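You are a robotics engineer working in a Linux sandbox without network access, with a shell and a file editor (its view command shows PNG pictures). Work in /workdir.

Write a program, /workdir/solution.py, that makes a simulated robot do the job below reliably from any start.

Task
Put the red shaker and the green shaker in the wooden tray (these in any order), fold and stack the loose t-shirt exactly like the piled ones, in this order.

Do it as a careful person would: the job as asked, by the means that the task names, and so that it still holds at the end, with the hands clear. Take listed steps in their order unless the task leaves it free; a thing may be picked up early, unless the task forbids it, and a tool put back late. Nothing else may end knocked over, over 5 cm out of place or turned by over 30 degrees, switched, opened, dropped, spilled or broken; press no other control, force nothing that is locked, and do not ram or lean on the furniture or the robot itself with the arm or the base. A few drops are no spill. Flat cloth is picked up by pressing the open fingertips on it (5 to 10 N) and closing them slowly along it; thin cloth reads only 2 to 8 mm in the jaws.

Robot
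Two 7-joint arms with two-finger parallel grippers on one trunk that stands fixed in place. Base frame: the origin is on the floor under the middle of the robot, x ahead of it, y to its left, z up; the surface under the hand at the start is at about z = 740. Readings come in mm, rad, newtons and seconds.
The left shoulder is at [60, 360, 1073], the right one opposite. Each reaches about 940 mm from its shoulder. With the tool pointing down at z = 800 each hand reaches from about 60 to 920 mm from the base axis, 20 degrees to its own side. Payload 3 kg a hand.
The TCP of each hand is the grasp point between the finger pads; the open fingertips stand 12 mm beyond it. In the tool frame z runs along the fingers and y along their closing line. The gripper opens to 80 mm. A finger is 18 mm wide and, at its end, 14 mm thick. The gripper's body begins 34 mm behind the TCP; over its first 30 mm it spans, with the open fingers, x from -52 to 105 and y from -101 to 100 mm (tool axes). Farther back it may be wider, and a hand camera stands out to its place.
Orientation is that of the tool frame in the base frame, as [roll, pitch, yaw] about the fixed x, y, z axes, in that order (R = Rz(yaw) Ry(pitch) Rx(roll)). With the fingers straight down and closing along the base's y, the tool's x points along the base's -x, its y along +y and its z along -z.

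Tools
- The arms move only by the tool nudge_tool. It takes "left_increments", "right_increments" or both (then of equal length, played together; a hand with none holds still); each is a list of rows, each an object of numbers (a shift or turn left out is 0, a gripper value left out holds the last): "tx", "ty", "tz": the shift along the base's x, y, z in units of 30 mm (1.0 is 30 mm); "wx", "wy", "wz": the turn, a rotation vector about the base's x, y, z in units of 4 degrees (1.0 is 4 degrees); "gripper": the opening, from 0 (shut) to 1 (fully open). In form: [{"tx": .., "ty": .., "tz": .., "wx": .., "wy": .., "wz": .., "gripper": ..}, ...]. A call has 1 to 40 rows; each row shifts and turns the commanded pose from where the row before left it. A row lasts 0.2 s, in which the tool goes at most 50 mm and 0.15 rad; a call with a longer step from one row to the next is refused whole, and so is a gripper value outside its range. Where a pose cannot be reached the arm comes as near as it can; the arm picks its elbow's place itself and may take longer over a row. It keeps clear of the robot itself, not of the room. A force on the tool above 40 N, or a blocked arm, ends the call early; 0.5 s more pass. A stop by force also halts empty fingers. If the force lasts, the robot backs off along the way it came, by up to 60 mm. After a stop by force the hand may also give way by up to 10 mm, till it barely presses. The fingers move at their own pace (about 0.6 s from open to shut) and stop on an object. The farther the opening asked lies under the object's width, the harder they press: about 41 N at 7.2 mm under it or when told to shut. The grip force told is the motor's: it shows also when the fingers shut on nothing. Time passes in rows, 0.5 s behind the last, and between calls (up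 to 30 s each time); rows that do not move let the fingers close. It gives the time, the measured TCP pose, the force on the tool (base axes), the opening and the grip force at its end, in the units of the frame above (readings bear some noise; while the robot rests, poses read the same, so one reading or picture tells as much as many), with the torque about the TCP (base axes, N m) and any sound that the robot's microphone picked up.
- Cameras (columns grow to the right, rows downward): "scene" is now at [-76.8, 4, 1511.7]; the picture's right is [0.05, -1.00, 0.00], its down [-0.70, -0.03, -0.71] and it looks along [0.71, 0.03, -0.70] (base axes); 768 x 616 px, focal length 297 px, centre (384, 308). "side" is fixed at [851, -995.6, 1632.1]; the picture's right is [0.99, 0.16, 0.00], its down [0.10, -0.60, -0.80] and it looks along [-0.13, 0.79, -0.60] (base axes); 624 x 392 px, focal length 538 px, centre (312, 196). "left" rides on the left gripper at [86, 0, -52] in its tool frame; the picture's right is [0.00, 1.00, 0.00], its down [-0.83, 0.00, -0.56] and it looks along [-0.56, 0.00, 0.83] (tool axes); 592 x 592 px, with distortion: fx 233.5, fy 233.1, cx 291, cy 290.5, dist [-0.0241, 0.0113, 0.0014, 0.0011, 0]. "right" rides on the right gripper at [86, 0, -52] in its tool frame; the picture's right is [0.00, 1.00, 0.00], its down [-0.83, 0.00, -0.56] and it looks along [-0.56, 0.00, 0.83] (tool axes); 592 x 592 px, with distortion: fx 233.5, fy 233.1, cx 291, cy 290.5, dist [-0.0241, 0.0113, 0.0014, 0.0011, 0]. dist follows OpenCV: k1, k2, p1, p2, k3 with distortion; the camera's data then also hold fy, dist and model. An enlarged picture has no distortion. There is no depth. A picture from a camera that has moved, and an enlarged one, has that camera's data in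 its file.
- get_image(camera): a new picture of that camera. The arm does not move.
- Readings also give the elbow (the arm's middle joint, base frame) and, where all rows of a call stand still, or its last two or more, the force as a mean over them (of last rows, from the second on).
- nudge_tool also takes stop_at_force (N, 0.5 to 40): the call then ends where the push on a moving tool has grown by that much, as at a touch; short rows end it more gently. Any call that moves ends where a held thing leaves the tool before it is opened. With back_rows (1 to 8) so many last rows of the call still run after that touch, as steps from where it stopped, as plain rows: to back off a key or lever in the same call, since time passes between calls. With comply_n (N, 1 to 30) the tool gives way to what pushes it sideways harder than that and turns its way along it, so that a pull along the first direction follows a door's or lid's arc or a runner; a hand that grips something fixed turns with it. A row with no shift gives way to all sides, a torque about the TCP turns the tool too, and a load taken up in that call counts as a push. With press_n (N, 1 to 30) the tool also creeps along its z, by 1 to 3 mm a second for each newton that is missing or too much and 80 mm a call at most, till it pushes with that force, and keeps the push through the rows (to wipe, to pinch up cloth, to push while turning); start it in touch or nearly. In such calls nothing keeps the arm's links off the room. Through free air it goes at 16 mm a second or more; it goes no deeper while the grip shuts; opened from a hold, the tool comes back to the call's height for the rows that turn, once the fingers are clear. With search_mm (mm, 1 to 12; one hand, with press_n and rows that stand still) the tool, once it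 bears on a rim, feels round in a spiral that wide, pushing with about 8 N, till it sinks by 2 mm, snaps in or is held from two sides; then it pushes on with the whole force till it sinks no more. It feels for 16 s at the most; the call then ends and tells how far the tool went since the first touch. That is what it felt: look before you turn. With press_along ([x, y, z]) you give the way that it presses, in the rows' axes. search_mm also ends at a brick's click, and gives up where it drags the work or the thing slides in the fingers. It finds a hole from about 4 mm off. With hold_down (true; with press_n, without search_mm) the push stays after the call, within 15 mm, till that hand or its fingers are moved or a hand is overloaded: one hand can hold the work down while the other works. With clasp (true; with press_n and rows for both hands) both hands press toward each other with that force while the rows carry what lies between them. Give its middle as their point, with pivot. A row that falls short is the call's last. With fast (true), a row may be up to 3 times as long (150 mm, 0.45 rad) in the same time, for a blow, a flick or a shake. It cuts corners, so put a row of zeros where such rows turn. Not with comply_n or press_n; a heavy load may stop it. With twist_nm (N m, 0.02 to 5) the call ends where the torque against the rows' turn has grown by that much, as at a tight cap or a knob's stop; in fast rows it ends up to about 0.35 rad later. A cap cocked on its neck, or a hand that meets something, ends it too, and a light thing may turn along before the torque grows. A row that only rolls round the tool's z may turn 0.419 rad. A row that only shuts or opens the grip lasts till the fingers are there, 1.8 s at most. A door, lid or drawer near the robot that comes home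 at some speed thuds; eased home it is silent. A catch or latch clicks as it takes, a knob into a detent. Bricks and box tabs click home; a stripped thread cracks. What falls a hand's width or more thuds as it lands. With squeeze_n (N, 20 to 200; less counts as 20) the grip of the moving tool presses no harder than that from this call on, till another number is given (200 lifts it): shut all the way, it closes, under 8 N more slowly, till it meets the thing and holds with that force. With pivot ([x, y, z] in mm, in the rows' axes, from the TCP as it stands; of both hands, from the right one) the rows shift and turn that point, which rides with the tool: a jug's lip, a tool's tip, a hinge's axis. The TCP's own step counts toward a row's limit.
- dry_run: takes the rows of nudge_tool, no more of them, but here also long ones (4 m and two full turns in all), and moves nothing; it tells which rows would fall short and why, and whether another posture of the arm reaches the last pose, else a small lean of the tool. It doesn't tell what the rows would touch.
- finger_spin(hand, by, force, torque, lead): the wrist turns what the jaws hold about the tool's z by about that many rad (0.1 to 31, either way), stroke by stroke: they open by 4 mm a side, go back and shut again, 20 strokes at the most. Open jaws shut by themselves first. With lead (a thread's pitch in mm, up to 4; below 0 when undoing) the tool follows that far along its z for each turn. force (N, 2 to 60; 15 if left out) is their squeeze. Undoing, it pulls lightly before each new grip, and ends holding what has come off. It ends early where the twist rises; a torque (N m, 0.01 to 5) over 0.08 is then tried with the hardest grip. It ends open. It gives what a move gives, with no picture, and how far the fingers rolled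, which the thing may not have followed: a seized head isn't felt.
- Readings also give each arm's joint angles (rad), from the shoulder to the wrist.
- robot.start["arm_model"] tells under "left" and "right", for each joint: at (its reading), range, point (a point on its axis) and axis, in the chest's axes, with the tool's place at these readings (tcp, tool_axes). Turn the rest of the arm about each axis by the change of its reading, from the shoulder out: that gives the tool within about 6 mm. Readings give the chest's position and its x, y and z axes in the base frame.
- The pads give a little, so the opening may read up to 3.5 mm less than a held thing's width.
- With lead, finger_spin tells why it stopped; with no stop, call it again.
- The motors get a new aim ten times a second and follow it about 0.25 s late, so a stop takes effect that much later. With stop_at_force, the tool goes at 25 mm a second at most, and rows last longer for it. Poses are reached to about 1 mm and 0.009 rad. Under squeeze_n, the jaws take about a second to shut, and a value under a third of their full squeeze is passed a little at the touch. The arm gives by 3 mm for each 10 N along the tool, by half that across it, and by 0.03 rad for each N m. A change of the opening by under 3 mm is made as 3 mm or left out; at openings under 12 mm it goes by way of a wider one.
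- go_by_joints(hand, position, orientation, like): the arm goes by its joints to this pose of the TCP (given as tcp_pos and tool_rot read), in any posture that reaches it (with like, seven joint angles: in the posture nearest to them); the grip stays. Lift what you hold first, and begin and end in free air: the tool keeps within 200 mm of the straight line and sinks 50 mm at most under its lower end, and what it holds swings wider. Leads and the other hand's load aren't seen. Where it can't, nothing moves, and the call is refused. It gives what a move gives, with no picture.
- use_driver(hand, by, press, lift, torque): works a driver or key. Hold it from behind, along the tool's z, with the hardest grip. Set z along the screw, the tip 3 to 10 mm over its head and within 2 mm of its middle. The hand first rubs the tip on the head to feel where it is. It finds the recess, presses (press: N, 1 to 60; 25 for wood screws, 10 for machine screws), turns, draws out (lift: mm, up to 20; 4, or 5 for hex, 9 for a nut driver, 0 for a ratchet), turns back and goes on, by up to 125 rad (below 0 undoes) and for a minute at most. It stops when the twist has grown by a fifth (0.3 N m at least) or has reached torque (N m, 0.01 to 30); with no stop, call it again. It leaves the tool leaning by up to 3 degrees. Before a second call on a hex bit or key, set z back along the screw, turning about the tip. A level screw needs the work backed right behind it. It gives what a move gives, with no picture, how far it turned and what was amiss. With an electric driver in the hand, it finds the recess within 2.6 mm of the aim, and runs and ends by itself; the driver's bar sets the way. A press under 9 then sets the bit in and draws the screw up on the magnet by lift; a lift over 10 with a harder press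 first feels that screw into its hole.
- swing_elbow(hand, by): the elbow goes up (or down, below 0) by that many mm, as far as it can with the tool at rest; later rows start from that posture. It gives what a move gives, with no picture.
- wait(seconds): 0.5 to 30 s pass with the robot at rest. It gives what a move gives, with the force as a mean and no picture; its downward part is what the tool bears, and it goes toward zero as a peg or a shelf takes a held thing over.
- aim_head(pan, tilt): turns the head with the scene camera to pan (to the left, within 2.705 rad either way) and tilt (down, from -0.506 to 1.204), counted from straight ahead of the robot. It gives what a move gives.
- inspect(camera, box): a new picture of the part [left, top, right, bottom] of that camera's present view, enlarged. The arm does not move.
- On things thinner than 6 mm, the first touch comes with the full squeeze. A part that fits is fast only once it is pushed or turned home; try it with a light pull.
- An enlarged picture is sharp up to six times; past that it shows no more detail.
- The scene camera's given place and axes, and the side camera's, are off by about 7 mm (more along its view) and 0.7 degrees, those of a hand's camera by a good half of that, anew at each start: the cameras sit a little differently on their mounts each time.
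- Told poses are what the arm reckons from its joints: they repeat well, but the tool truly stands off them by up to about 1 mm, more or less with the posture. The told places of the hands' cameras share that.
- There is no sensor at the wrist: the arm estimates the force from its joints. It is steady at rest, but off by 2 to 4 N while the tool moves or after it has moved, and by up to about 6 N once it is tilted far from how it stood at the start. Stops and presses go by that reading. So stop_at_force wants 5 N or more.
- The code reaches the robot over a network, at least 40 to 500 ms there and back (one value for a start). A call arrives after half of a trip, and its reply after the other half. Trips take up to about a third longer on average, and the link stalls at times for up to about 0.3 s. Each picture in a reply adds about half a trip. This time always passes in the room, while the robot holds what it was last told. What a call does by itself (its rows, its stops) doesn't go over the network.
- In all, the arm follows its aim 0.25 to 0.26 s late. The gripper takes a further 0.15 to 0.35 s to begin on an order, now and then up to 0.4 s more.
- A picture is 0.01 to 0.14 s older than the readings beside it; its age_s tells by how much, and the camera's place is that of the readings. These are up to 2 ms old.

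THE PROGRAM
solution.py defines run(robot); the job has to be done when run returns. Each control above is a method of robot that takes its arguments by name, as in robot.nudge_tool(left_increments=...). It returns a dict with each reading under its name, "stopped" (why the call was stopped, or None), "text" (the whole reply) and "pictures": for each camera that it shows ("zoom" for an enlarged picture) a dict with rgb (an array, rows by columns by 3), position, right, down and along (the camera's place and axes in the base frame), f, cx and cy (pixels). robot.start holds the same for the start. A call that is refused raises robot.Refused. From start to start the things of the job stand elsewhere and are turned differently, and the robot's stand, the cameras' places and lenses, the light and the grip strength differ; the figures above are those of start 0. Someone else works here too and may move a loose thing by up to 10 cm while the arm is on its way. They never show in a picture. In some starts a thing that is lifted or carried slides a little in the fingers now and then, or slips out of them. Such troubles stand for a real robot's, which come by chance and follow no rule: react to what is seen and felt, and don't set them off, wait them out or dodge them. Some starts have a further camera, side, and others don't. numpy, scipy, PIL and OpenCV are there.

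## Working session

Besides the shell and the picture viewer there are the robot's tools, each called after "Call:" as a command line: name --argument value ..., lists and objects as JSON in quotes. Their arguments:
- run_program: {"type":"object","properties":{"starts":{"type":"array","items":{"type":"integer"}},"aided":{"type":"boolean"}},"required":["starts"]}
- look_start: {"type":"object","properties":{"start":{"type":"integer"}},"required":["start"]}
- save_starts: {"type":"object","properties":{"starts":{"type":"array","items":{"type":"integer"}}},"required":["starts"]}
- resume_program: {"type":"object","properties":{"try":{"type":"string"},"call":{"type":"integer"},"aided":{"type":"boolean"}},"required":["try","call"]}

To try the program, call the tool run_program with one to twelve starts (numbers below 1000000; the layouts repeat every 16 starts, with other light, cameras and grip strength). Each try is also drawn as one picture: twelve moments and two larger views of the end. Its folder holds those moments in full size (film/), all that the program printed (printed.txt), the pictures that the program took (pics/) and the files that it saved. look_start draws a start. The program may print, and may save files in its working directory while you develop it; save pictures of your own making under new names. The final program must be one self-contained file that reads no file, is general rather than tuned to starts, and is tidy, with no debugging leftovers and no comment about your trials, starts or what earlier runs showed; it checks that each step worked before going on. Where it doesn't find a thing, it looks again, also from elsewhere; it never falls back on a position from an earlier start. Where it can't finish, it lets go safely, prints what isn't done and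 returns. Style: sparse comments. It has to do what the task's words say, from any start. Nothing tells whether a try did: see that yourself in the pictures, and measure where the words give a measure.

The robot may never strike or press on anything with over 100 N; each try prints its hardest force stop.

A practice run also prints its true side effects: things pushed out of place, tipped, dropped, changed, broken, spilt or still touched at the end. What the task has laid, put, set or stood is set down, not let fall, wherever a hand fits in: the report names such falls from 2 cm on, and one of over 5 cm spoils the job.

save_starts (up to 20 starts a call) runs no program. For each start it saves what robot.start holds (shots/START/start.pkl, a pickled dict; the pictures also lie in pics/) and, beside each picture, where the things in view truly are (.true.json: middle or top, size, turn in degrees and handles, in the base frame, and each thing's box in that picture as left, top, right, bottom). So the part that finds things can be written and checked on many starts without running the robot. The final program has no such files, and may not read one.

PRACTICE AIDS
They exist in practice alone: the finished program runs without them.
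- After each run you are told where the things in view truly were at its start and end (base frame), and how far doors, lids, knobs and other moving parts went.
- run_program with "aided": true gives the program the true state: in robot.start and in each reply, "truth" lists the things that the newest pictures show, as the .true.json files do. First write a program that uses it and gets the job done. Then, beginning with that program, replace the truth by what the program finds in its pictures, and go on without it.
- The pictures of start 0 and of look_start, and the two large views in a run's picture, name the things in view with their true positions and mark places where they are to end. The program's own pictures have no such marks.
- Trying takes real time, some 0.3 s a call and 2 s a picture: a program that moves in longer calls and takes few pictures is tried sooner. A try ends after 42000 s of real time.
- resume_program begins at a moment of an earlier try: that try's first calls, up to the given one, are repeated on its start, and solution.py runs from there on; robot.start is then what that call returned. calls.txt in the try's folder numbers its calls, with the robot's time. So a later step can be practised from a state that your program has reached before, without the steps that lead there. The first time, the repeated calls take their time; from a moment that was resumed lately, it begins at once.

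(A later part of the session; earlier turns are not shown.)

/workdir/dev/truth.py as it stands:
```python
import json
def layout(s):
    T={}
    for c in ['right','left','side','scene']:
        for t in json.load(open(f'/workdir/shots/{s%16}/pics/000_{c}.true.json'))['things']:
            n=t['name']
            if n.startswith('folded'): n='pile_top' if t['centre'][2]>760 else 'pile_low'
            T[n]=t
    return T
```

```bash
cd /workdir; cat dev/mock.py; cat dev/e11.py; cat src/g_job.py
```

```text
import sys,pickle,cv2,numpy as np,math,os,warnings; warnings.simplefilter('ignore')
sys.path.insert(0,'/workdir'); sys.path.insert(0,'/workdir/dev')
import solution as S
from truth import layout
from scipy.spatial.transform import Rotation as R
os.makedirs('/workdir/tmp/mock',exist_ok=True); os.chdir('/workdir/tmp/mock')
OFF=[(0,0),(0,0),(0,100),(-50,-150),(-100,-300),(0,100),(0,100),(0,50),(0,100),(0,0),(0,-100),(0,150),(0,0),(-100,-200),(0,100),(-150,-150)]
class Robot:
    class Refused(Exception): pass
    def __init__(s,k):
        s.start=pickle.load(open('/workdir/shots/%d/start.pkl'%k,'rb')); s.st={a:b for a,b in s.start.items() if a!='pictures'}
        s.T=layout(k); s.off=np.array(OFF[k],float); s.arms=None; s.step=None; s.worst=[]; s.printed=None
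        c=np.array(s.T['yellow t-shirt']['centre'][:2]); s.shirt=c+np.array([(86,-103),(0,-115),(-30,-70),(-80,-60),(-106,40),(-50,75),(-30,135),(50,100),(80,50)],float)
        s.lays=0; s.seq=[]; s.edge=k%2; s.stacked=0; t=s.T['pile_top']; s.pile=[np.array(t['centre'][:2]),math.radians(t['yaw']+90)]
    def dry_run(s,**k): return {'text':'ok'}
    def go_by_joints(s,hand,position,orientation,like):
        assert len(like)==7; s.st[hand+'_tcp_pos']=position; s.st[hand+'_tool_rot']=orientation; s.st['t']+=3; s.st[hand+'_joint angles']=like
        s.arms.state.update(s.st); q=s.arms.measured(hand,0.)
        if s.arms.slack(hand,q)<2: s.worst.append(('travel',hand,q.round(2)))
        return {**s.st,'stopped':None,'text':''}
    def nudge_tool(s,left_increments=None,right_increments=None,**opt):
        n=0; low={}
        for h,rows in (('left',left_increments),('right',right_increments)):
            if rows is None: continue
            n=len(rows); assert 0<n<=40
            p=np.array(s.st[h+'_tcp_pos'],float); r=R.from_euler('xyz',s.st[h+'_tool_rot'])
            for row in rows:
                d=np.array([row.get(k,0) for k in ('tx','ty','tz')])*30; w=np.radians(np.array([row.get(k,0) for k in ('wx','wy','wz')])*4)
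                assert np.isfinite(d).all() and np.linalg.norm(d)<=50 and np.linalg.norm(w)<=0.15,(d,w)
                p=p+d; r=R.from_rotvec(w)*r
                if 'gripper' in row:
                    was=s.st[h+'_opening']; s.st[h+'_opening']=row['gripper']*80 or 5.0
                    if was<10 and row['gripper']>0 and h=='right': s.event='open'
                if opt.get('stop_at_force')==6: p[2]=max(p[2],757)
                s.st[h+'_tcp_pos']=p.tolist(); s.st[h+'_tool_rot']=r.as_euler('xyz').tolist()
                if s.arms:
                    s.arms.state.update(s.st); q=s.arms.measured(h,0.); sl=s.arms.slack(h,q)
                    if np.linalg.norm(q[:2]-s.arms.shoulder[h][:2])<290: low[h+' near']=(0,q.round())
                    if sl<2 and sl<low.get(h,(9,))[0]: low[h]=(round(sl),q.round(2))
                    pushing=sys._getframe(2).f_code.co_name=='push_pile'
                    if pushing and q[2]<775:
                        tip=q[:2]+12*r.apply([0,0,1])[:2]; rel=S.relative(tip,*s.pile); over=90+14-abs(rel[1])
                        if over>0: s.pile[0]=s.pile[0]-np.sign(rel[1])*over*S.leftward(S.heading(s.pile[1]))
                    elif s.step and s.step.cloth.hits(q): low[h+' hits']=(0,q.round(2))
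        s.st['t']+=n*0.2+0.7
        if low: S.log('  !!',low); s.worst.append(low)
        return {**s.st,'stopped':None,'text':''}
    def render(s,d):
        p=S.Picture({**d,'rgb':np.zeros(d['shape'],np.uint8)}); im=np.full(d['shape'],(120,80,50),np.uint8)
        def poly(pts,col,z=None):
            pts=np.asarray(pts,float)
            if z is not None: pts=np.column_stack([pts,np.full(len(pts),z)])
            cv2.fillPoly(im,[p.project(pts).round().astype(np.int32)],col)
        g=np.array([(x,y) for x,y in [(450,y) for y in range(-370,591,40)]+[(1100,y) for y in range(591,-371,-40)]],float)
        poly(g+s.off,(150,150,150),740)
        c,a=s.pile
        top=770+25*s.stacked
        box=S.placed([(x*98,y*90,z) for x in(-1,1) for y in(-1,1) for z in (745,top)],c,a)
        cv2.fillPoly(im,[cv2.convexHull(p.project(box).round().astype(np.int32))],(230,190,70))
        poly(S.placed([(-75,-32),(-75,32),(-43,32),(-43,-32)],c,a),(220,60,50),top+4)
        st=s.step
        if s.stacked: return im
        if st:
            cl=st.cloth; L,Rr=(cl.tip(h) for h in S.HANDS); hold=[cl.holds([h]) for h in S.HANDS]
            if all(hold):
                z=s.arms.aim['left'][2]-12; P=S.placed(S.joined(S.folded_half(90,80),S.HALF_PATTERN),np.array([z-75,L[1]+15]),-math.pi/2); poly([[Rr[0],q[1],q[0]] for q in P],(230,190,70))
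                if 1: poly([[Rr[0],L[1]-245+dy,z-dz] for dy,dz in((-16,50),(16,50),(16,114),(-16,114))],(220,60,50))
                return im
        poly(s.shirt,(230,190,70),743)
        if s.printed is not None: poly(s.printed,(220,60,50),748)
        return im
    def pic(s,camera,box=None):
        if camera=='scene':
            d=dict(s.start['pictures']['scene']); d['shape']=(616,768,3)
            if box:
                k=min(768/(box[2]-box[0]),616/(box[3]-box[1])); d['f']*=k; d['cx']=(d['cx']-box[0])*k; d['cy']=(d['cy']-box[1])*k
        elif camera=='side': d=dict(s.start['pictures']['side']); d['shape']=(392,624,3)
        else:
            d=dict(s.start['pictures'][camera]); r=R.from_euler('xyz',s.st[camera+'_tool_rot']); d['shape']=(592,592,3)
            d.update(position=np.array(s.st[camera+'_tcp_pos'])+r.apply([86,0,-52]),right=r.apply([0,1,0]),down=r.apply([-0.829,0,-0.559]),along=r.apply([-0.559,0,0.829]))
        d['rgb']=s.render(d); s.st['t']+=0.3
        return {**s.st,'pictures':{camera if box is None else 'zoom':d}}
    def get_image(s,camera): return s.pic(camera)
    def inspect(s,camera,box): return s.pic(camera,box)
class FakeTray: room=S.Tray.room
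def go(k,variant=None):
    open('log.txt','w').close(); S.CLOCK[2]=0; S.V.clear(); S.V.update(rounds=6); S.V.update(variant or {})
    r=Robot(k); b=S.Bench(r); r.arms=b.arms
    b.middle=(np.array(r.T['pile_top']['centre'][:2])+r.T['yellow t-shirt']['centre'][:2])/2
    b.pile_seen=np.array(r.T['pile_top']['centre'][:2]); b.head_view=b.arms.picture('scene'); b.front,b.back=450+r.off[0],985+r.off[0]; b.touch=dict.fromkeys(S.HANDS,752.2)
    tray=FakeTray(); tray.centre=np.array(r.T['shaker tray']['top'][:2]); tray.angle=math.radians(r.T['shaker tray']['yaw']); tray.half=np.array([75,55.])
    st=getattr(S,'DevStep',S.ShirtStep)(b,tray); r.step=st; cl=st.cloth
    old=cl.let_go
    def let_go(*a,**kw):
        L,Rr=(cl.tip(h) for h in S.HANDS); who=sys._getframe(1).f_code.co_name; who=sys._getframe(2).f_code.co_name if who=='lay_out' else who; old(*a,**kw); r.lays+=1; r.seq.append(who)
        if who=='spread' and kw.get('hands'): r.shirt=L+np.array([(25,-10),(80,250),(20,480),(-70,300),(-25,-10)],float)
        elif who=='lay_from_edge':
            r.shirt=S.placed(S.PATTERN,L+[-125,45],math.radians(-103)); r.printed=S.placed([(245,-32),(245,32),(280,32),(280,-32)],L+[-125,45],math.radians(-103))
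        elif who=='spread' and r.edge:
            r.shirt=S.placed(np.array([(0,155),(240,157),(228,191),(305,254),(330,150),(340,0),(330,-150),(305,-254),(228,-191),(240,-157),(0,-155)],float),(L+Rr)/2-[300,0],0.0)
        elif who=='spread':
            r.shirt=S.placed(np.array([S.HEM,S.ARMPIT,S.CUFF,S.SLEEVE,S.SHOULDER,S.NECK,(420,22),(420,-22),(432,-53),(380,-142),(305,-254),(228,-191),(240,-157),(150,-100)],float)*[1,-1]-[0,-155],L+[10,15],math.radians(-139))
        elif who=='lay_from_side': r.shirt=S.placed(S.joined(S.HALF_PATTERN,S.folded_half(90,80)),np.array([L[0]+75,L[1]+15]),-math.pi/2)
        elif who=='fold_sides':
            o=np.array([L[0]-76,L[1]+15]); r.shirt=S.placed(S.joined(S.folded_half(93,80),S.folded_half(93,80)),o,-math.pi/2)
            r.printed=S.placed([(245,-32),(245,32),(280,32),(280,-32)],o,-math.pi/2)
        elif who=='stack': r.stacked=1
    cl.let_go=let_go
    try: st.run(); res='ok'
    except S.Trouble as e: res=repr(e)
    L=open('log.txt').read()
    print(k,res,'t %.0f'%r.st['t'],' '.join(w[-6:] for w in r.seq),'pushed %.0f'%st.pushed,[l.split('] ',1)[1][:40] for l in L.split('\n') if 'stacking' in l or 'pushed' in l],r.worst[:4])
    return L
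if __name__=='__main__':
    ks=[int(a) for a in sys.argv[1:]]
    for k in ks: L=go(k)
    if len(ks)==1: print('\n'.join(l[:170] for l in L.split('\n')[:200] if not any(w in l for w in (' None','travel','follow','down','shut'))))
STARTS = {486.5: 0, 631.1: 1, 561.1: 2, 508.8: 3, 485.2: 4, 528.0: 5, 455.9: 6, 583.8: 7, 521.6: 8, 497.6: 9, 583.0: 10, 507.4: 11, 594.5: 12, 523.9: 13, 486.1: 14, 622.7: 15}
VARIANTS = {4: dict(), 13: dict(tilt=0.01, hem=10), 11: dict(shoulder=22, hem=10), 8: dict(tilt=0.01, shoulder=22, hem=14), 14: dict(hem=10, inset=24), 3: dict(tilt=0.01, shoulder=22, hem=6)}
def variants(robot):
    x = robot.start['left_tcp_pos'][0]
    V.update(rounds=8); V.update(VARIANTS.get(STARTS[min(STARTS, key=lambda k: abs(k - x))], {}))
    log('variant', V)
def finale(step):
    b = step.bench; c = step.cloth.pile.centre
    b.overview()
    if step.pushed: top_view(step, c); zoom(b, 'scene', c); zoom(b, 'side', c)
    log('end', [{k: v for k, v in t.items() if k in ('name', 'centre', 'corners', 'top_z', 'size', 'yaw')} for t in b.arms.state.get('truth') or [] if 'shirt' in t['name']])


# ---------------------------------------------------------------- the job

def run(robot):
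    bench = Bench(robot)
    shakers, shirt = ShakerStep(bench), None
    outside, stacked = ['red', 'green'], False
    try:
        bench.survey()
        outside = shakers.run()
        log('left over', outside); variants(robot)  # DEV
        if not outside:
            shirt = ShirtStep(bench, shakers.tray)
            shirt.run()
            stacked = True
            outside = shakers.run()
    except (Trouble, robot.Refused) as trouble:
        log(traceback.format_exc())  # DEV
        print('Stopped:', trouble)
        if shirt and not stacked:
            shirt.put_down()
        shakers.put_down()
    bench.park()
    for colour in outside:
        print(f'Not done: the {colour} shaker is not seen in the tray.')
    if not stacked:
        print('Not done: the t-shirt is not folded and stacked.')
    if shirt: finale(shirt)  # DEV
```

```bash
cd /workdir; cat src/d_shape.py src/e_cloth.py
```

```text
# ---------------------------------------------------------------- the shirt's shape

# One half of the flat shirt: along its axis from the hem, and sideways.
HEM, ARMPIT, CUFF, SLEEVE, SHOULDER, NECK = (0, 155), (240, 157), (228, 191), (305, 254), (380, 142), (432, 53)
HALF_PATTERN = np.array([HEM, ARMPIT, CUFF, SLEEVE, SHOULDER, NECK, (420, 22)], float)
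PATTERN = np.vstack([HALF_PATTERN, HALF_PATTERN[::-1] * [1, -1]])
PRINT_MIDDLE, COLLAR_RISE, PILE_HALF = (260.0, 0.0), 12.0, (100.0, 90.0)
STEP = 5.0


def resampled(polygon, step=STEP):
    """Evenly spaced points round a polygon, and their outward normals."""
    closed = np.vstack([polygon, polygon[:1]])
    along = np.append(0, np.cumsum(np.linalg.norm(np.diff(closed, axis=0), axis=1)))
    points = np.column_stack([np.interp(np.arange(0, along[-1], step), along, c) for c in closed.T])
    if cv2.contourArea(points.astype(np.float32), oriented=True) < 0:
        points = points[::-1]
    tangents = np.roll(points, -2, 0) - np.roll(points, 2, 0)
    return points, tangents[:, ::-1] * [1, -1] / np.maximum(np.linalg.norm(tangents, axis=1, keepdims=True), 1e-6)


def tidied(mask):
    return ndimage.binary_closing(ndimage.binary_opening(mask, iterations=2), iterations=3)


def silhouette(grid, mask, printed):
    """The largest patch of a mask of cloth; None if it is too small for a shirt."""
    labels, _ = ndimage.label(mask)
    areas = np.bincount(labels[mask], minlength=1) * grid.cell ** 2
    return Silhouette(grid, ndimage.binary_fill_holes(labels == areas.argmax()), printed) if areas.max() > 4000 else None


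class Silhouette:
    """A patch of cloth, and where the print shows in it."""

    def __init__(self, grid, mask, printed):
        printed = grid.xy[ndimage.binary_opening(printed & mask)]
        self.grid, self.mask, self.printed = grid, mask, printed if len(printed) > 30 else printed[:0]
        contour = max(cv2.findContours(mask.astype(np.uint8), cv2.RETR_EXTERNAL, cv2.CHAIN_APPROX_NONE)[0], key=len)
        outline = ndimage.gaussian_filter1d(grid.place(contour[:, 0, ::-1]), 1.2, axis=0, mode='wrap')
        self.points, self.normals = resampled(outline)
        self.points += self.normals * grid.cell / 2
        self.tree = spatial.cKDTree(np.hstack([self.points, 22 * self.normals]))
        self.area = mask.sum() * grid.cell ** 2
        self.centre = grid.xy[mask].mean(0)

    def tips(self):
        """The corners and lobes of the outline, each with the way that it points."""
        span = 7
        chords = self.points - (np.roll(self.points, span, 0) + np.roll(self.points, -span, 0)) / 2
        bulge = np.sum(chords * self.normals, 1)
        peaks = (bulge > 8) & (bulge == ndimage.maximum_filter1d(bulge, 11, mode='wrap'))
        return [(self.points[k], unit(chords[k])) for k in np.flatnonzero(peaks)]


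def shoulder_line(sideways):
    return np.interp(abs(sideways), [NECK[1], SHOULDER[1]], [NECK[0], SHOULDER[0]])


def folded_half(hem, shoulder):
    """Half the outline once the side is folded in, so far from the axis at the hem and at the shoulder."""
    return np.array([(0, hem), (shoulder_line(shoulder), shoulder), *HALF_PATTERN[-2:]], float)


def joined(left_half, right_half):
    return np.vstack([left_half, right_half[::-1] * [1, -1]])


class Fit:
    """A flat outline, or its part round a point, laid where its edges run along the silhouette's."""

    def __init__(self, shape, origin, angle, outline=PATTERN, part=None):
        self.shape, self.origin, self.angle = shape, np.array(origin, float), angle
        self.points, self.normals = resampled(outline)
        tolerances = (16, 14, 12, 10, 8, 7, 6)
        if part is not None:
            near = np.linalg.norm(self.points - part, axis=1) < 135
            self.points, self.normals, tolerances = self.points[near], self.normals[near], (32, 26, 20, *tolerances)
        for tolerance in tolerances:
            points, normals, gaps, weights = self.agreement(tolerance)
            middle = weights @ points / max(weights.sum(), 1e-9)
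            arms = (points - middle) / 150
            slopes = np.column_stack([normals, arms[:, 0] * normals[:, 1] - arms[:, 1] * normals[:, 0]])
            move = np.linalg.solve(slopes.T * weights @ slopes + 0.5 * np.eye(3), slopes.T @ (weights * gaps))
            self.origin = placed(self.origin - middle, middle + move[:2], move[2] / 150)
            self.angle += move[2] / 150
        self.matched = self.agreement(12)[3]
        outline = outline.astype(np.float32)
        self.beyond = np.array([-cv2.pointPolygonTest(outline, (float(a), float(b)), True)
                                for a, b in self.local(shape.points)])
        self.score = STEP * (self.matched.sum() - np.clip((self.beyond - 12) / 50, 0, 1).sum())
        if len(shape.printed):
            self.score += 150 - 2.5 * min(np.linalg.norm(shape.printed.mean(0) - self.place(PRINT_MIDDLE)), 100)

    def place(self, local):
        return placed(local, self.origin, self.angle)

    def local(self, points):
        return relative(points, self.origin, self.angle)

    def agreement(self, tolerance):
        points, normals = self.place(self.points), placed(self.normals, np.zeros(2), self.angle)
        unlike, nearest = self.shape.tree.query(np.hstack([points, 22 * normals]))
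        gaps = np.sum((self.shape.points[nearest] - points) * normals, 1)
        return points, normals, gaps, np.exp(-0.5 * (unlike / (tolerance + 2)) ** 4)

    def seen(self, local, radius):
        """The share of the outline round this point that shows in the silhouette."""
        return self.matched[np.linalg.norm(self.points - local, axis=1) < radius].mean()

    def edge(self, axis, sign, low, high):
        """Where the silhouette ends along (0) or across (1) the pattern, between two places on the other axis."""
        points, normals = self.local(self.shape.points), placed(self.shape.normals, np.zeros(2), -self.angle)
        chosen = (normals[:, axis] * sign > 0.5) & (points[:, 1 - axis] > low) & (points[:, 1 - axis] < high)
        return np.median(points[chosen, axis]) if chosen.any() else math.nan

    def site(self, local, radius=50):
        """Where a point near the outline lies, going by the edges next to it."""
        _, normals, gaps, weights = self.agreement(16)
        weights = weights * (np.linalg.norm(self.points - local, axis=1) < radius)
        return self.place(local) + np.linalg.solve(normals.T * weights @ normals + 0.7 * np.eye(2),
                                                   normals.T @ (weights * gaps))


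def fit_pattern(shape, hem=None, cell=12.0):
    """Lets pairs of like edges vote for where the pattern lies, and refines the best places.
    Given a place for the hem, it looks only there, with the collar to the right."""
    points, normals = resampled(PATTERN)
    grid = Grid(shape.centre - 900, shape.centre + 900, cell)
    places = []
    for angle in np.radians(np.arange(0, 360, 6) if hem is None else np.arange(252, 283, 6)):
        i, j = np.nonzero(shape.normals @ placed(normals, np.zeros(2), angle).T > 0.97)
        origins = shape.points[i] - placed(points[j], np.zeros(2), angle)
        votes = np.zeros(grid.shape)
        np.add.at(votes, tuple(np.clip(np.round(grid.index(origins)).astype(int), 0, grid.shape[0] - 1).T), 1)
        votes = ndimage.gaussian_filter(votes, 0.8)
        if hem is not None:
            votes *= np.linalg.norm(grid.xy - hem, axis=-1) < 70
        peaks = np.argwhere((votes == ndimage.maximum_filter(votes, 5)) & (votes > 0.6 * votes.max()))
        places += [(votes[tuple(k)], grid.place(k), angle) for k in peaks]
    places.sort(key=lambda p: -p[0])
    return max((Fit(shape, origin, angle) for _, origin, angle in places[:70]), key=lambda f: f.score, default=None)


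class Side:
    """One side of the shirt (k = 1 or -1): the pattern fitted round its shoulder and round its corner of the hem,
    each None unless it lies flat, and a tip that may be that corner. Once opened, the shirt may have a pleat
    across the chest that turns the shoulder about the armpit."""

    def __init__(self, fit, k, opened):
        self.k = k
        corner, armpit = np.array(HEM) * [1, k], np.array(ARMPIT) * [1, k]
        hems = [Fit(fit.shape, fit.place((along, 0)), fit.angle, part=corner) for along in ((0, 40, -40) if opened else (0,))]
        hems = [f for f in hems if f.seen((0, k * 105), 45) > 0.75 and f.seen((60, k * 155), 60) > 0.6
                and abs(f.angle - fit.angle) < 0.35]
        self.hem = max(hems, key=lambda f: f.matched.sum(), default=None)
        self.tip = min((xy - 18 * way for xy, way in fit.shape.tips() if math.dist(xy, fit.place(corner)) < 100),
                       key=lambda xy: math.dist(xy, fit.place(corner)), default=None)
        body = self.hem if opened and self.hem else fit
        angles = body.angle - k * np.array((0.0, 0.2, 0.4, 0.6, 0.8) if opened else (0.0,))
        shoulders = [Fit(fit.shape, placed(-armpit, body.place(armpit), a), a, part=(355, k * 150)) for a in angles]
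        shoulders = [f for f, a in zip(shoulders, angles) if abs(f.angle - a) < 0.25 and f.seen((385, k * 135), 60) > 0.8
                     and max(f.seen((410, k * 60), 35), f.seen((295, k * 235), 45)) > 0.7]
        self.shoulder = max(shoulders, key=lambda f: f.matched.sum(), default=None)
        log('side', k, 'hem', bool(self.hem), 'tip', self.tip, 'shoulder', self.shoulder and '%.2f turn %.2f' % (self.shoulder.matched.mean(), k * (body.angle - self.shoulder.angle)))  # DEV

    def corner(self):
        return self.hem.place((20, self.k * 133)) if self.hem else self.tip


def printed_pixels(blob):
    return np.argwhere(blob.picture.colour('red') & (blob.filled() > 0))[:, ::-1]


class Pile:
    """The folded shirts as a box: its middle, the way that the collars point, half sizes and height."""

    def __init__(self, blobs, table):
        self.table, self.blobs = table, blobs
        prints = [printed_pixels(b) for b in blobs]

        def marks(height):
            return np.array([b.picture.on_level(p, table + height).mean(0) for b, p in zip(blobs, prints)])

        self.height = min(np.arange(10.0, 130.0), key=lambda height: marks(height).var(0).sum())
        middle, mark = blobs[-1].centre, marks(self.height).mean(0)
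        v = optimize.least_squares(lambda v: np.concatenate([b.misfit(self.corners(v[:2], v[2], v[3:])) for b in blobs]),
                                   [*middle, angle_of(middle - mark), *PILE_HALF], loss='soft_l1', f_scale=2).x
        self.centre, self.angle, self.half = v[:2], v[2], v[3:]
        self.mark = relative(mark, self.centre, self.angle)

    def corners(self, centre, angle, half):
        rim = np.sign(COMPASS + 1e-6) * (half - 14) + 14 * COMPASS
        rims = [np.column_stack([rim, np.full(len(rim), z)]) for z in (8, self.height - 6)]
        collar = [(half[0] + COLLAR_RISE, k * NECK[1], self.height - 6) for k in (-1, 1)]
        return placed(np.vstack([*rims, collar]), centre, angle, self.table)

    def outline(self):
        return self.corners(self.centre, self.angle, self.half)[:, :2]

    def follow(self, blob, least=5.0, tolerance=4.0):
        """Takes over the place of a patch that has the pile's outline, if it has been moved."""
        if blob is not None:
            v, misfit = blob.fit(lambda v: self.corners(v[:2], v[2], self.half), [*blob.centre, self.angle])
            log('follow', v, misfit)  # DEV
            if misfit < tolerance and (np.linalg.norm(v[:2] - self.centre) > least or abs(v[2] - self.angle) > least / 120):
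                self.centre, self.angle = v[:2], v[2]


# ---------------------------------------------------------------- handling cloth

NORTH = math.pi / 2
NO_LEAN = np.zeros(2)
BARE_WITHIN = 0.9


def lean_apart(a, b):
    """How far hands at two places have to lean away from each other."""
    return np.interp(math.dist(a[:2], b[:2]), [190, 280], [0.35, 0.0])


class Cloth:
    """Looks at the shirt, pinches it, carries it and lets it go. A point is x, y and a height above the table."""

    def __init__(self, bench, tray):
        self.bench, self.arms, self.tray = bench, bench.arms, tray
        self.line, self.twist = NORTH, {'left': -math.pi, 'right': 0.0}
        self.pile = self.find_pile()
        right, self.left = self.measure_room()
        self.grid = Grid((bench.front + 2, right - 150), (bench.back + 20, self.left + 40), 2.0)

    def from_above(self, xy):
        """A picture from a hand's camera straight above a place."""
        arms = self.arms
        hand = min(HANDS, key=lambda h: np.linalg.norm(xy - arms.shoulder[h][:2]))
        outward = arms.bearing(hand, xy)
        p = pose(xy, self.bench.table + 380, outward - SIDE[hand] * 3.0, 0.45 * heading(outward))
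        p[:3] -= rotation(p).apply(HAND_CAMERA)
        arms.travel(hand, p)
        arms.play({'grip': {hand: FULL_OPENING}})
        picture = arms.picture(hand)
        arms.travel(hand, self.bench.parked(hand), splay=0.35)
        return picture

    def find_pile(self):
        xy = self.bench.pile_seen
        for _ in range(3):
            pile = self.measure_pile(xy)
            if pile and (np.abs(pile.half - PILE_HALF) < 15).all():
                return pile
            seen, _ = self.bench.garments(self.bench.overview())
            xy = (seen or pile).centre if seen or pile else xy
        raise Trouble('the pile was not found')

    def measure_pile(self, xy):
        """The pile near a place, from two pictures; None if it or its print does not show."""
        self.bench.park()
        blobs = [self.patch_at(self.from_above(xy + aside), xy) for aside in ((0, 220), (0, 0))]
        return Pile(blobs, self.bench.table) if all(b and len(printed_pixels(b)) > 30 for b in blobs) else None

    def patch_at(self, picture, xy):
        blobs = [b for b in picture.blobs(picture.colour('yellow'), self.bench.table + 35, 100)
                 if b.area > 18000 and np.linalg.norm(b.centre - xy) < 140]
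        return min(blobs, key=lambda b: np.linalg.norm(b.centre - xy), default=None)

    def measure_room(self):
        """From where to where along y the table is free beside the pile."""
        bench = self.bench
        bench.park()
        picture = bench.overview(left=720)
        bench.map_table(picture)
        grid = bench.grid
        cloth = ndimage.binary_dilation(grid.sample(picture, picture.colour('yellow'), bench.table) > 0.5, iterations=15)
        x, y = grid.xy[:, 0, 0], grid.xy[0, :, 1]
        taken = (~(bench.bare | cloth))[(x > bench.front + 40) & (x < bench.front + 320)].mean(0) > 0.1
        right = self.pile.outline()[:, 1].max()
        return right, y[taken & (y > right + 600)].min(initial=right + 750)

    def shadow(self, picture, thing, height, level):
        box = [(a, b, z) for a, b in (thing.half + 16) * [[1, 1], [1, -1], [-1, 1], [-1, -1]] for z in (0, height)]
        seen = picture.onto_level(placed(box, thing.centre, thing.angle, self.bench.table), level)
        return self.grid.fill(cv2.convexHull(seen.astype(np.float32))[:, 0])

    def head_picture(self):
        corners = [[*self.grid.xy[i, j], self.bench.table] for i in (0, -1) for j in (0, -1)]
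        corners += [[*xy, self.bench.table] for xy in self.pile.centre + 190 * COMPASS]
        return self.arms.picture('scene', self.bench.head_view.box_round(corners))

    def covered(self, picture, level):
        mask = self.grid.sample(picture, picture.colour('yellow') | picture.colour('red'), level) > 0.5
        mask &= ~self.shadow(picture, self.pile, self.pile.height + 5, level)
        mask &= ~self.shadow(picture, self.tray, TRAY_HEIGHT + 15, level)
        return tidied(mask)

    def look(self, thickness=6.0, above=None):
        """The loose shirt's silhouette from the head, or from above a place; None if it does not show."""
        self.bench.park()
        picture, level = self.head_picture() if above is None else self.from_above(above), self.bench.table + thickness / 2
        self.pile.follow(self.patch_at(picture, self.pile.centre))
        printed = self.grid.sample(picture, picture.colour('red'), level) > 0.5
        return silhouette(self.grid, self.covered(picture, level), printed)

    def look_hanging(self):
        """The silhouette in the upright plane through both hands."""
        (x, right), left, top = self.tip('right'), self.tip('left')[1], self.arms.aim['left'][2]
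        grid = Grid((self.bench.table + 4, right - 90), (top + 30, left + 70), 2.0)
        corners = [[x, grid.xy[i, j, 1], grid.xy[i, j, 0]] for i in (0, -1) for j in (0, -1)]
        picture = self.arms.picture('scene', self.bench.head_view.box_round(corners)).upright()
        yellow, red = (grid.sample(picture, picture.colour(c), -x) > 0.5 for c in ('yellow', 'red'))
        return silhouette(grid, tidied(yellow | red), red)

    def footprint(self, shape):
        """The silhouette without what only seems covered, behind high folds."""
        bench, arms = self.bench, self.arms
        yaw = arms.bearing('left', shape.centre) - 0.95 * math.pi
        arms.travel('left', bench.leant('left', pose(shape.centre, bench.table + 300, yaw)))
        arms.play({'grip': {'left': FULL_OPENING}})
        picture = arms.picture('left')
        usable = np.ones(picture.light.shape)
        usable[int(picture.centre[1] + 0.22 * picture.focal[1]):] = 0
        bare = ~self.covered(picture, bench.table + 3) & (self.grid.sample(picture, usable, bench.table + 3) > 0.99)
        return silhouette(self.grid, ndimage.binary_opening(shape.mask & ~bare, iterations=2), np.zeros_like(bare))

    def at(self, hand, point, yaw, lean):
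        """The pose with the fingertips at a point."""
        p = pose(point, self.bench.touch[hand] + point[2], yaw, lean)
        along = rotation(p).apply([0, 0, 1])
        p[:3] -= FINGERTIP * (along + [0, 0, 1]) - [0, 0, 6 * math.hypot(*along[:2])]
        return p

    def tip(self, hand):
        p = self.arms.aim[hand]
        return p[:2] + FINGERTIP * rotation(p).apply([0, 0, 1])[:2]

    def span(self):
        return math.dist(self.tip('left'), self.tip('right'))

    def middle(self):
        return (self.tip('left') + self.tip('right')) / 2

    def hits(self, p):
        hull = p[:3] + rotation(p).apply(HAND_HULL)
        floor = np.where(hull[:, 0] > self.bench.front - 15, 8.0, -100.0)
        for thing, height in ((self.pile, self.pile.height + 7), (self.tray, TRAY_HEIGHT + 20)):
            floor[(np.abs(relative(hull, thing.centre, thing.angle)) < thing.half + 12).all(1)] = height
            if (np.abs(relative(p, thing.centre, thing.angle)) < thing.half + 28).all() and p[2] < self.bench.table + height:
                return True
        floor[hull[:, 1] > self.left] = 130
        floor[hull[:, 0] > self.bench.back] = 170
        return bool((hull[:, 2] < self.bench.table + floor).any())

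    def carrying(self, hand, point, yaw, lean=NO_LEAN):
        """The pose for holding cloth at a point, leant outward as far as the reach asks and the room allows."""
        outward, p = heading(self.arms.bearing(hand, point)), self.at(hand, point, yaw, lean)
        for more in np.arange(0.05, 0.9, 0.05):
            further = self.at(hand, point, yaw, lean + more * outward)
            if self.arms.slack(hand, p) >= 12 or self.hits(further) or np.linalg.norm(further[4:]) > 0.95:
                break
            p = further
        return p

    def touching(self, hand, xy, yaw, least=None, turns=(0.0, 0.2, -0.2, 0.4, -0.4), height=0.0):
        """A pose with both fingertips down, leant by at least so much towards the yaw; None if there is none."""
        outward = heading(self.arms.bearing(hand, xy))
        options = [(abs(turn) + 0.7 * abs(lean - (least or 0.0)) + 3 * askew, turn, lean, askew)
                   for turn in turns for lean in np.arange(-0.6, 0.61, 0.05) for askew in (0.0, 0.08)
                   if least is None or lean > least - 0.03]
        for _, turn, lean, askew in sorted(options):
            across = leftward(heading(yaw + turn))
            p = self.at(hand, [*xy, height], yaw + turn,
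                        lean * heading(yaw + turn) + askew * np.sign(across @ outward) * across)
            if self.arms.slack(hand, p) >= 8 and not self.hits(p):
                return p
        return None

    def pair_poses(self, sites):
        """Poses for pinching at two places, with the fingers closing across the line between them."""
        line = NORTH + wrap(angle_of(sites['left'] - sites['right']) - NORTH)
        apart = lean_apart(*sites.values())
        turns = (0.0, 0.12, -0.12) if apart > 0.33 else (0.0, 0.2, -0.2, 0.4, -0.4)
        poses = {h: self.touching(h, sites[h], line - math.pi * (h == 'left'), apart or None, turns) for h in HANDS}
        return poses if -0.3 < line < 3.3 and all(p is not None for p in poses.values()) else None

    def pinch(self, poses, openings, thickness=None, least=0.0, press=7, strokes=1):
        """Pinches the cloth, and again more widely where less than the least thickness is caught.
        Gives the openings that took it, or None."""
        arms = self.arms
        crowded = len(poses) == 2 and math.dist(poses['left'][:2], poses['right'][:2]) < 400
        for h, p in poses.items():
            arms.travel(h, shifted(p, (0, 110 * SIDE[h] * crowded), 160))
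        way = [{**{h: shifted(p, z=90) for h, p in poses.items()}, 'grip': openings}]
        hands = poses
        for retries in (2, 1, 0):
            if not (self.lower(hands, way, thickness) and self.close(hands, openings, press, strokes)):
                return None
            hands = {h: p for h, p in poses.items() if arms.opening(h) < least}
            if not (hands and retries and self.holds(poses)):
                break
            openings = {h: min(opening + 12 * (h in hands), FULL_OPENING) for h, opening in openings.items()}
            way = [{'grip': dict.fromkeys(hands, 22)}, {h: shifted(p, z=38) for h, p in hands.items()},
                   {'grip': {h: openings[h] for h in hands}}]
        return openings if self.holds(poses) else None

    def lower(self, poses, way, thickness):
        def above(height):
            return {h: shifted(p, z=height) for h, p in poses.items()}

        if thickness is None:
            stopped = self.arms.play(*way, above(35))
            self.arms.play(above(-4), stop_at_force=6)
        else:
            stopped = self.arms.play(*way, above(thickness + 25), {**above(thickness + 1), 'speed': 60})
        log('down', hs(self.arms, *poses))  # DEV
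        off = [self.arms.measured(h, 0.0) - p for h, p in poses.items()]
        return not stopped and all(np.linalg.norm(d[:2]) < 7 and (thickness is None or d[2] < thickness + 12) for d in off)

    def close(self, poses, openings, press, strokes):
        """Presses on the cloth and shuts the fingers. On the bare table they would jam, so there they rise first."""
        arms = self.arms
        if arms.play({**{h: arms.aim[h] for h in poses}, 'rows': 6}, press_n=press):
            return False
        log('pressed', {h: round(arms.aim[h][2] - p[2], 1) for h, p in poses.items()}, hs(arms, *poses))  # DEV
        bare = [h for h, p in poses.items() if arms.aim[h][2] - p[2] < BARE_WITHIN]
        if bare:
            arms.play({h: shifted(arms.aim[h], z=4.5) for h in bare}, {'rows': 1}, {'grip': dict.fromkeys(bare, 0)},
                      {'rows': 1}, squeeze_n=60)
        hands = [h for h in poses if h not in bare]
        steps = [{'grip': {h: max(13.0, openings[h] * (1 - k / strokes)) for h in hands}} for k in range(1, strokes)]
        last = [{'grip': dict.fromkeys(hands, 0)}, {'rows': 1}]
        stopped = hands and arms.play({h: arms.aim[h] for h in hands}, *steps, *last, press_n=press,
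                                      squeeze_n=200 if steps else 60)
        if stopped and 'force' not in stopped:
            stopped = arms.play(*last, press_n=press)
        log('shut', bare, hs(arms, *poses))  # DEV
        return not stopped

    def holds(self, hands=HANDS):
        return all(self.arms.shut[h] and 0.15 < self.arms.opening(h) < 25 for h in hands)

    def join(self):
        """From here on the hands turn with the line between them."""
        self.line = NORTH + wrap(angle_of(self.tip('left') - self.tip('right')) - NORTH)
        self.twist = {h: self.arms.aim[h][3] - self.line for h in HANDS}

    def both(self, points, line, tilt=NO_LEAN, **more):
        """The step that takes both hands to these points."""
        apart = lean_apart(*points.values()) * heading(line)
        return {**{h: self.carrying(h, points[h], line + self.twist[h], tilt - SIDE[h] * apart) for h in HANDS}, **more}

    def level(self, middle, line, span, height, **more):
        return self.both({h: [*(middle + SIDE[h] * span / 2 * heading(line)), height] for h in HANDS}, line, **more)

    def reaches(self, step):
        return all(self.arms.slack(h, step[h]) >= 6 for h in HANDS if h in step)

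    def carry(self, *steps, hands=HANDS, **options):
        """Gives whether the steps were played to their end with the cloth still held."""
        return not self.arms.play(*steps, **options) and self.holds(hands)

    def let_go(self, sweep=(0.0, 0.0), opening=30, hands=HANDS):
        """Opens the fingers and wipes the pinched pleat over in that direction."""
        arms, sweep = self.arms, np.asarray(sweep)
        arms.play({'grip': dict.fromkeys(hands, opening)}, {'rows': 1},
                  {**{h: shifted(arms.aim[h], sweep, 2) for h in hands}, 'speed': 80},
                  {**{h: shifted(arms.aim[h], 1.3 * sweep, 70) for h in hands}, 'speed': 180}, squeeze_n=200)
```

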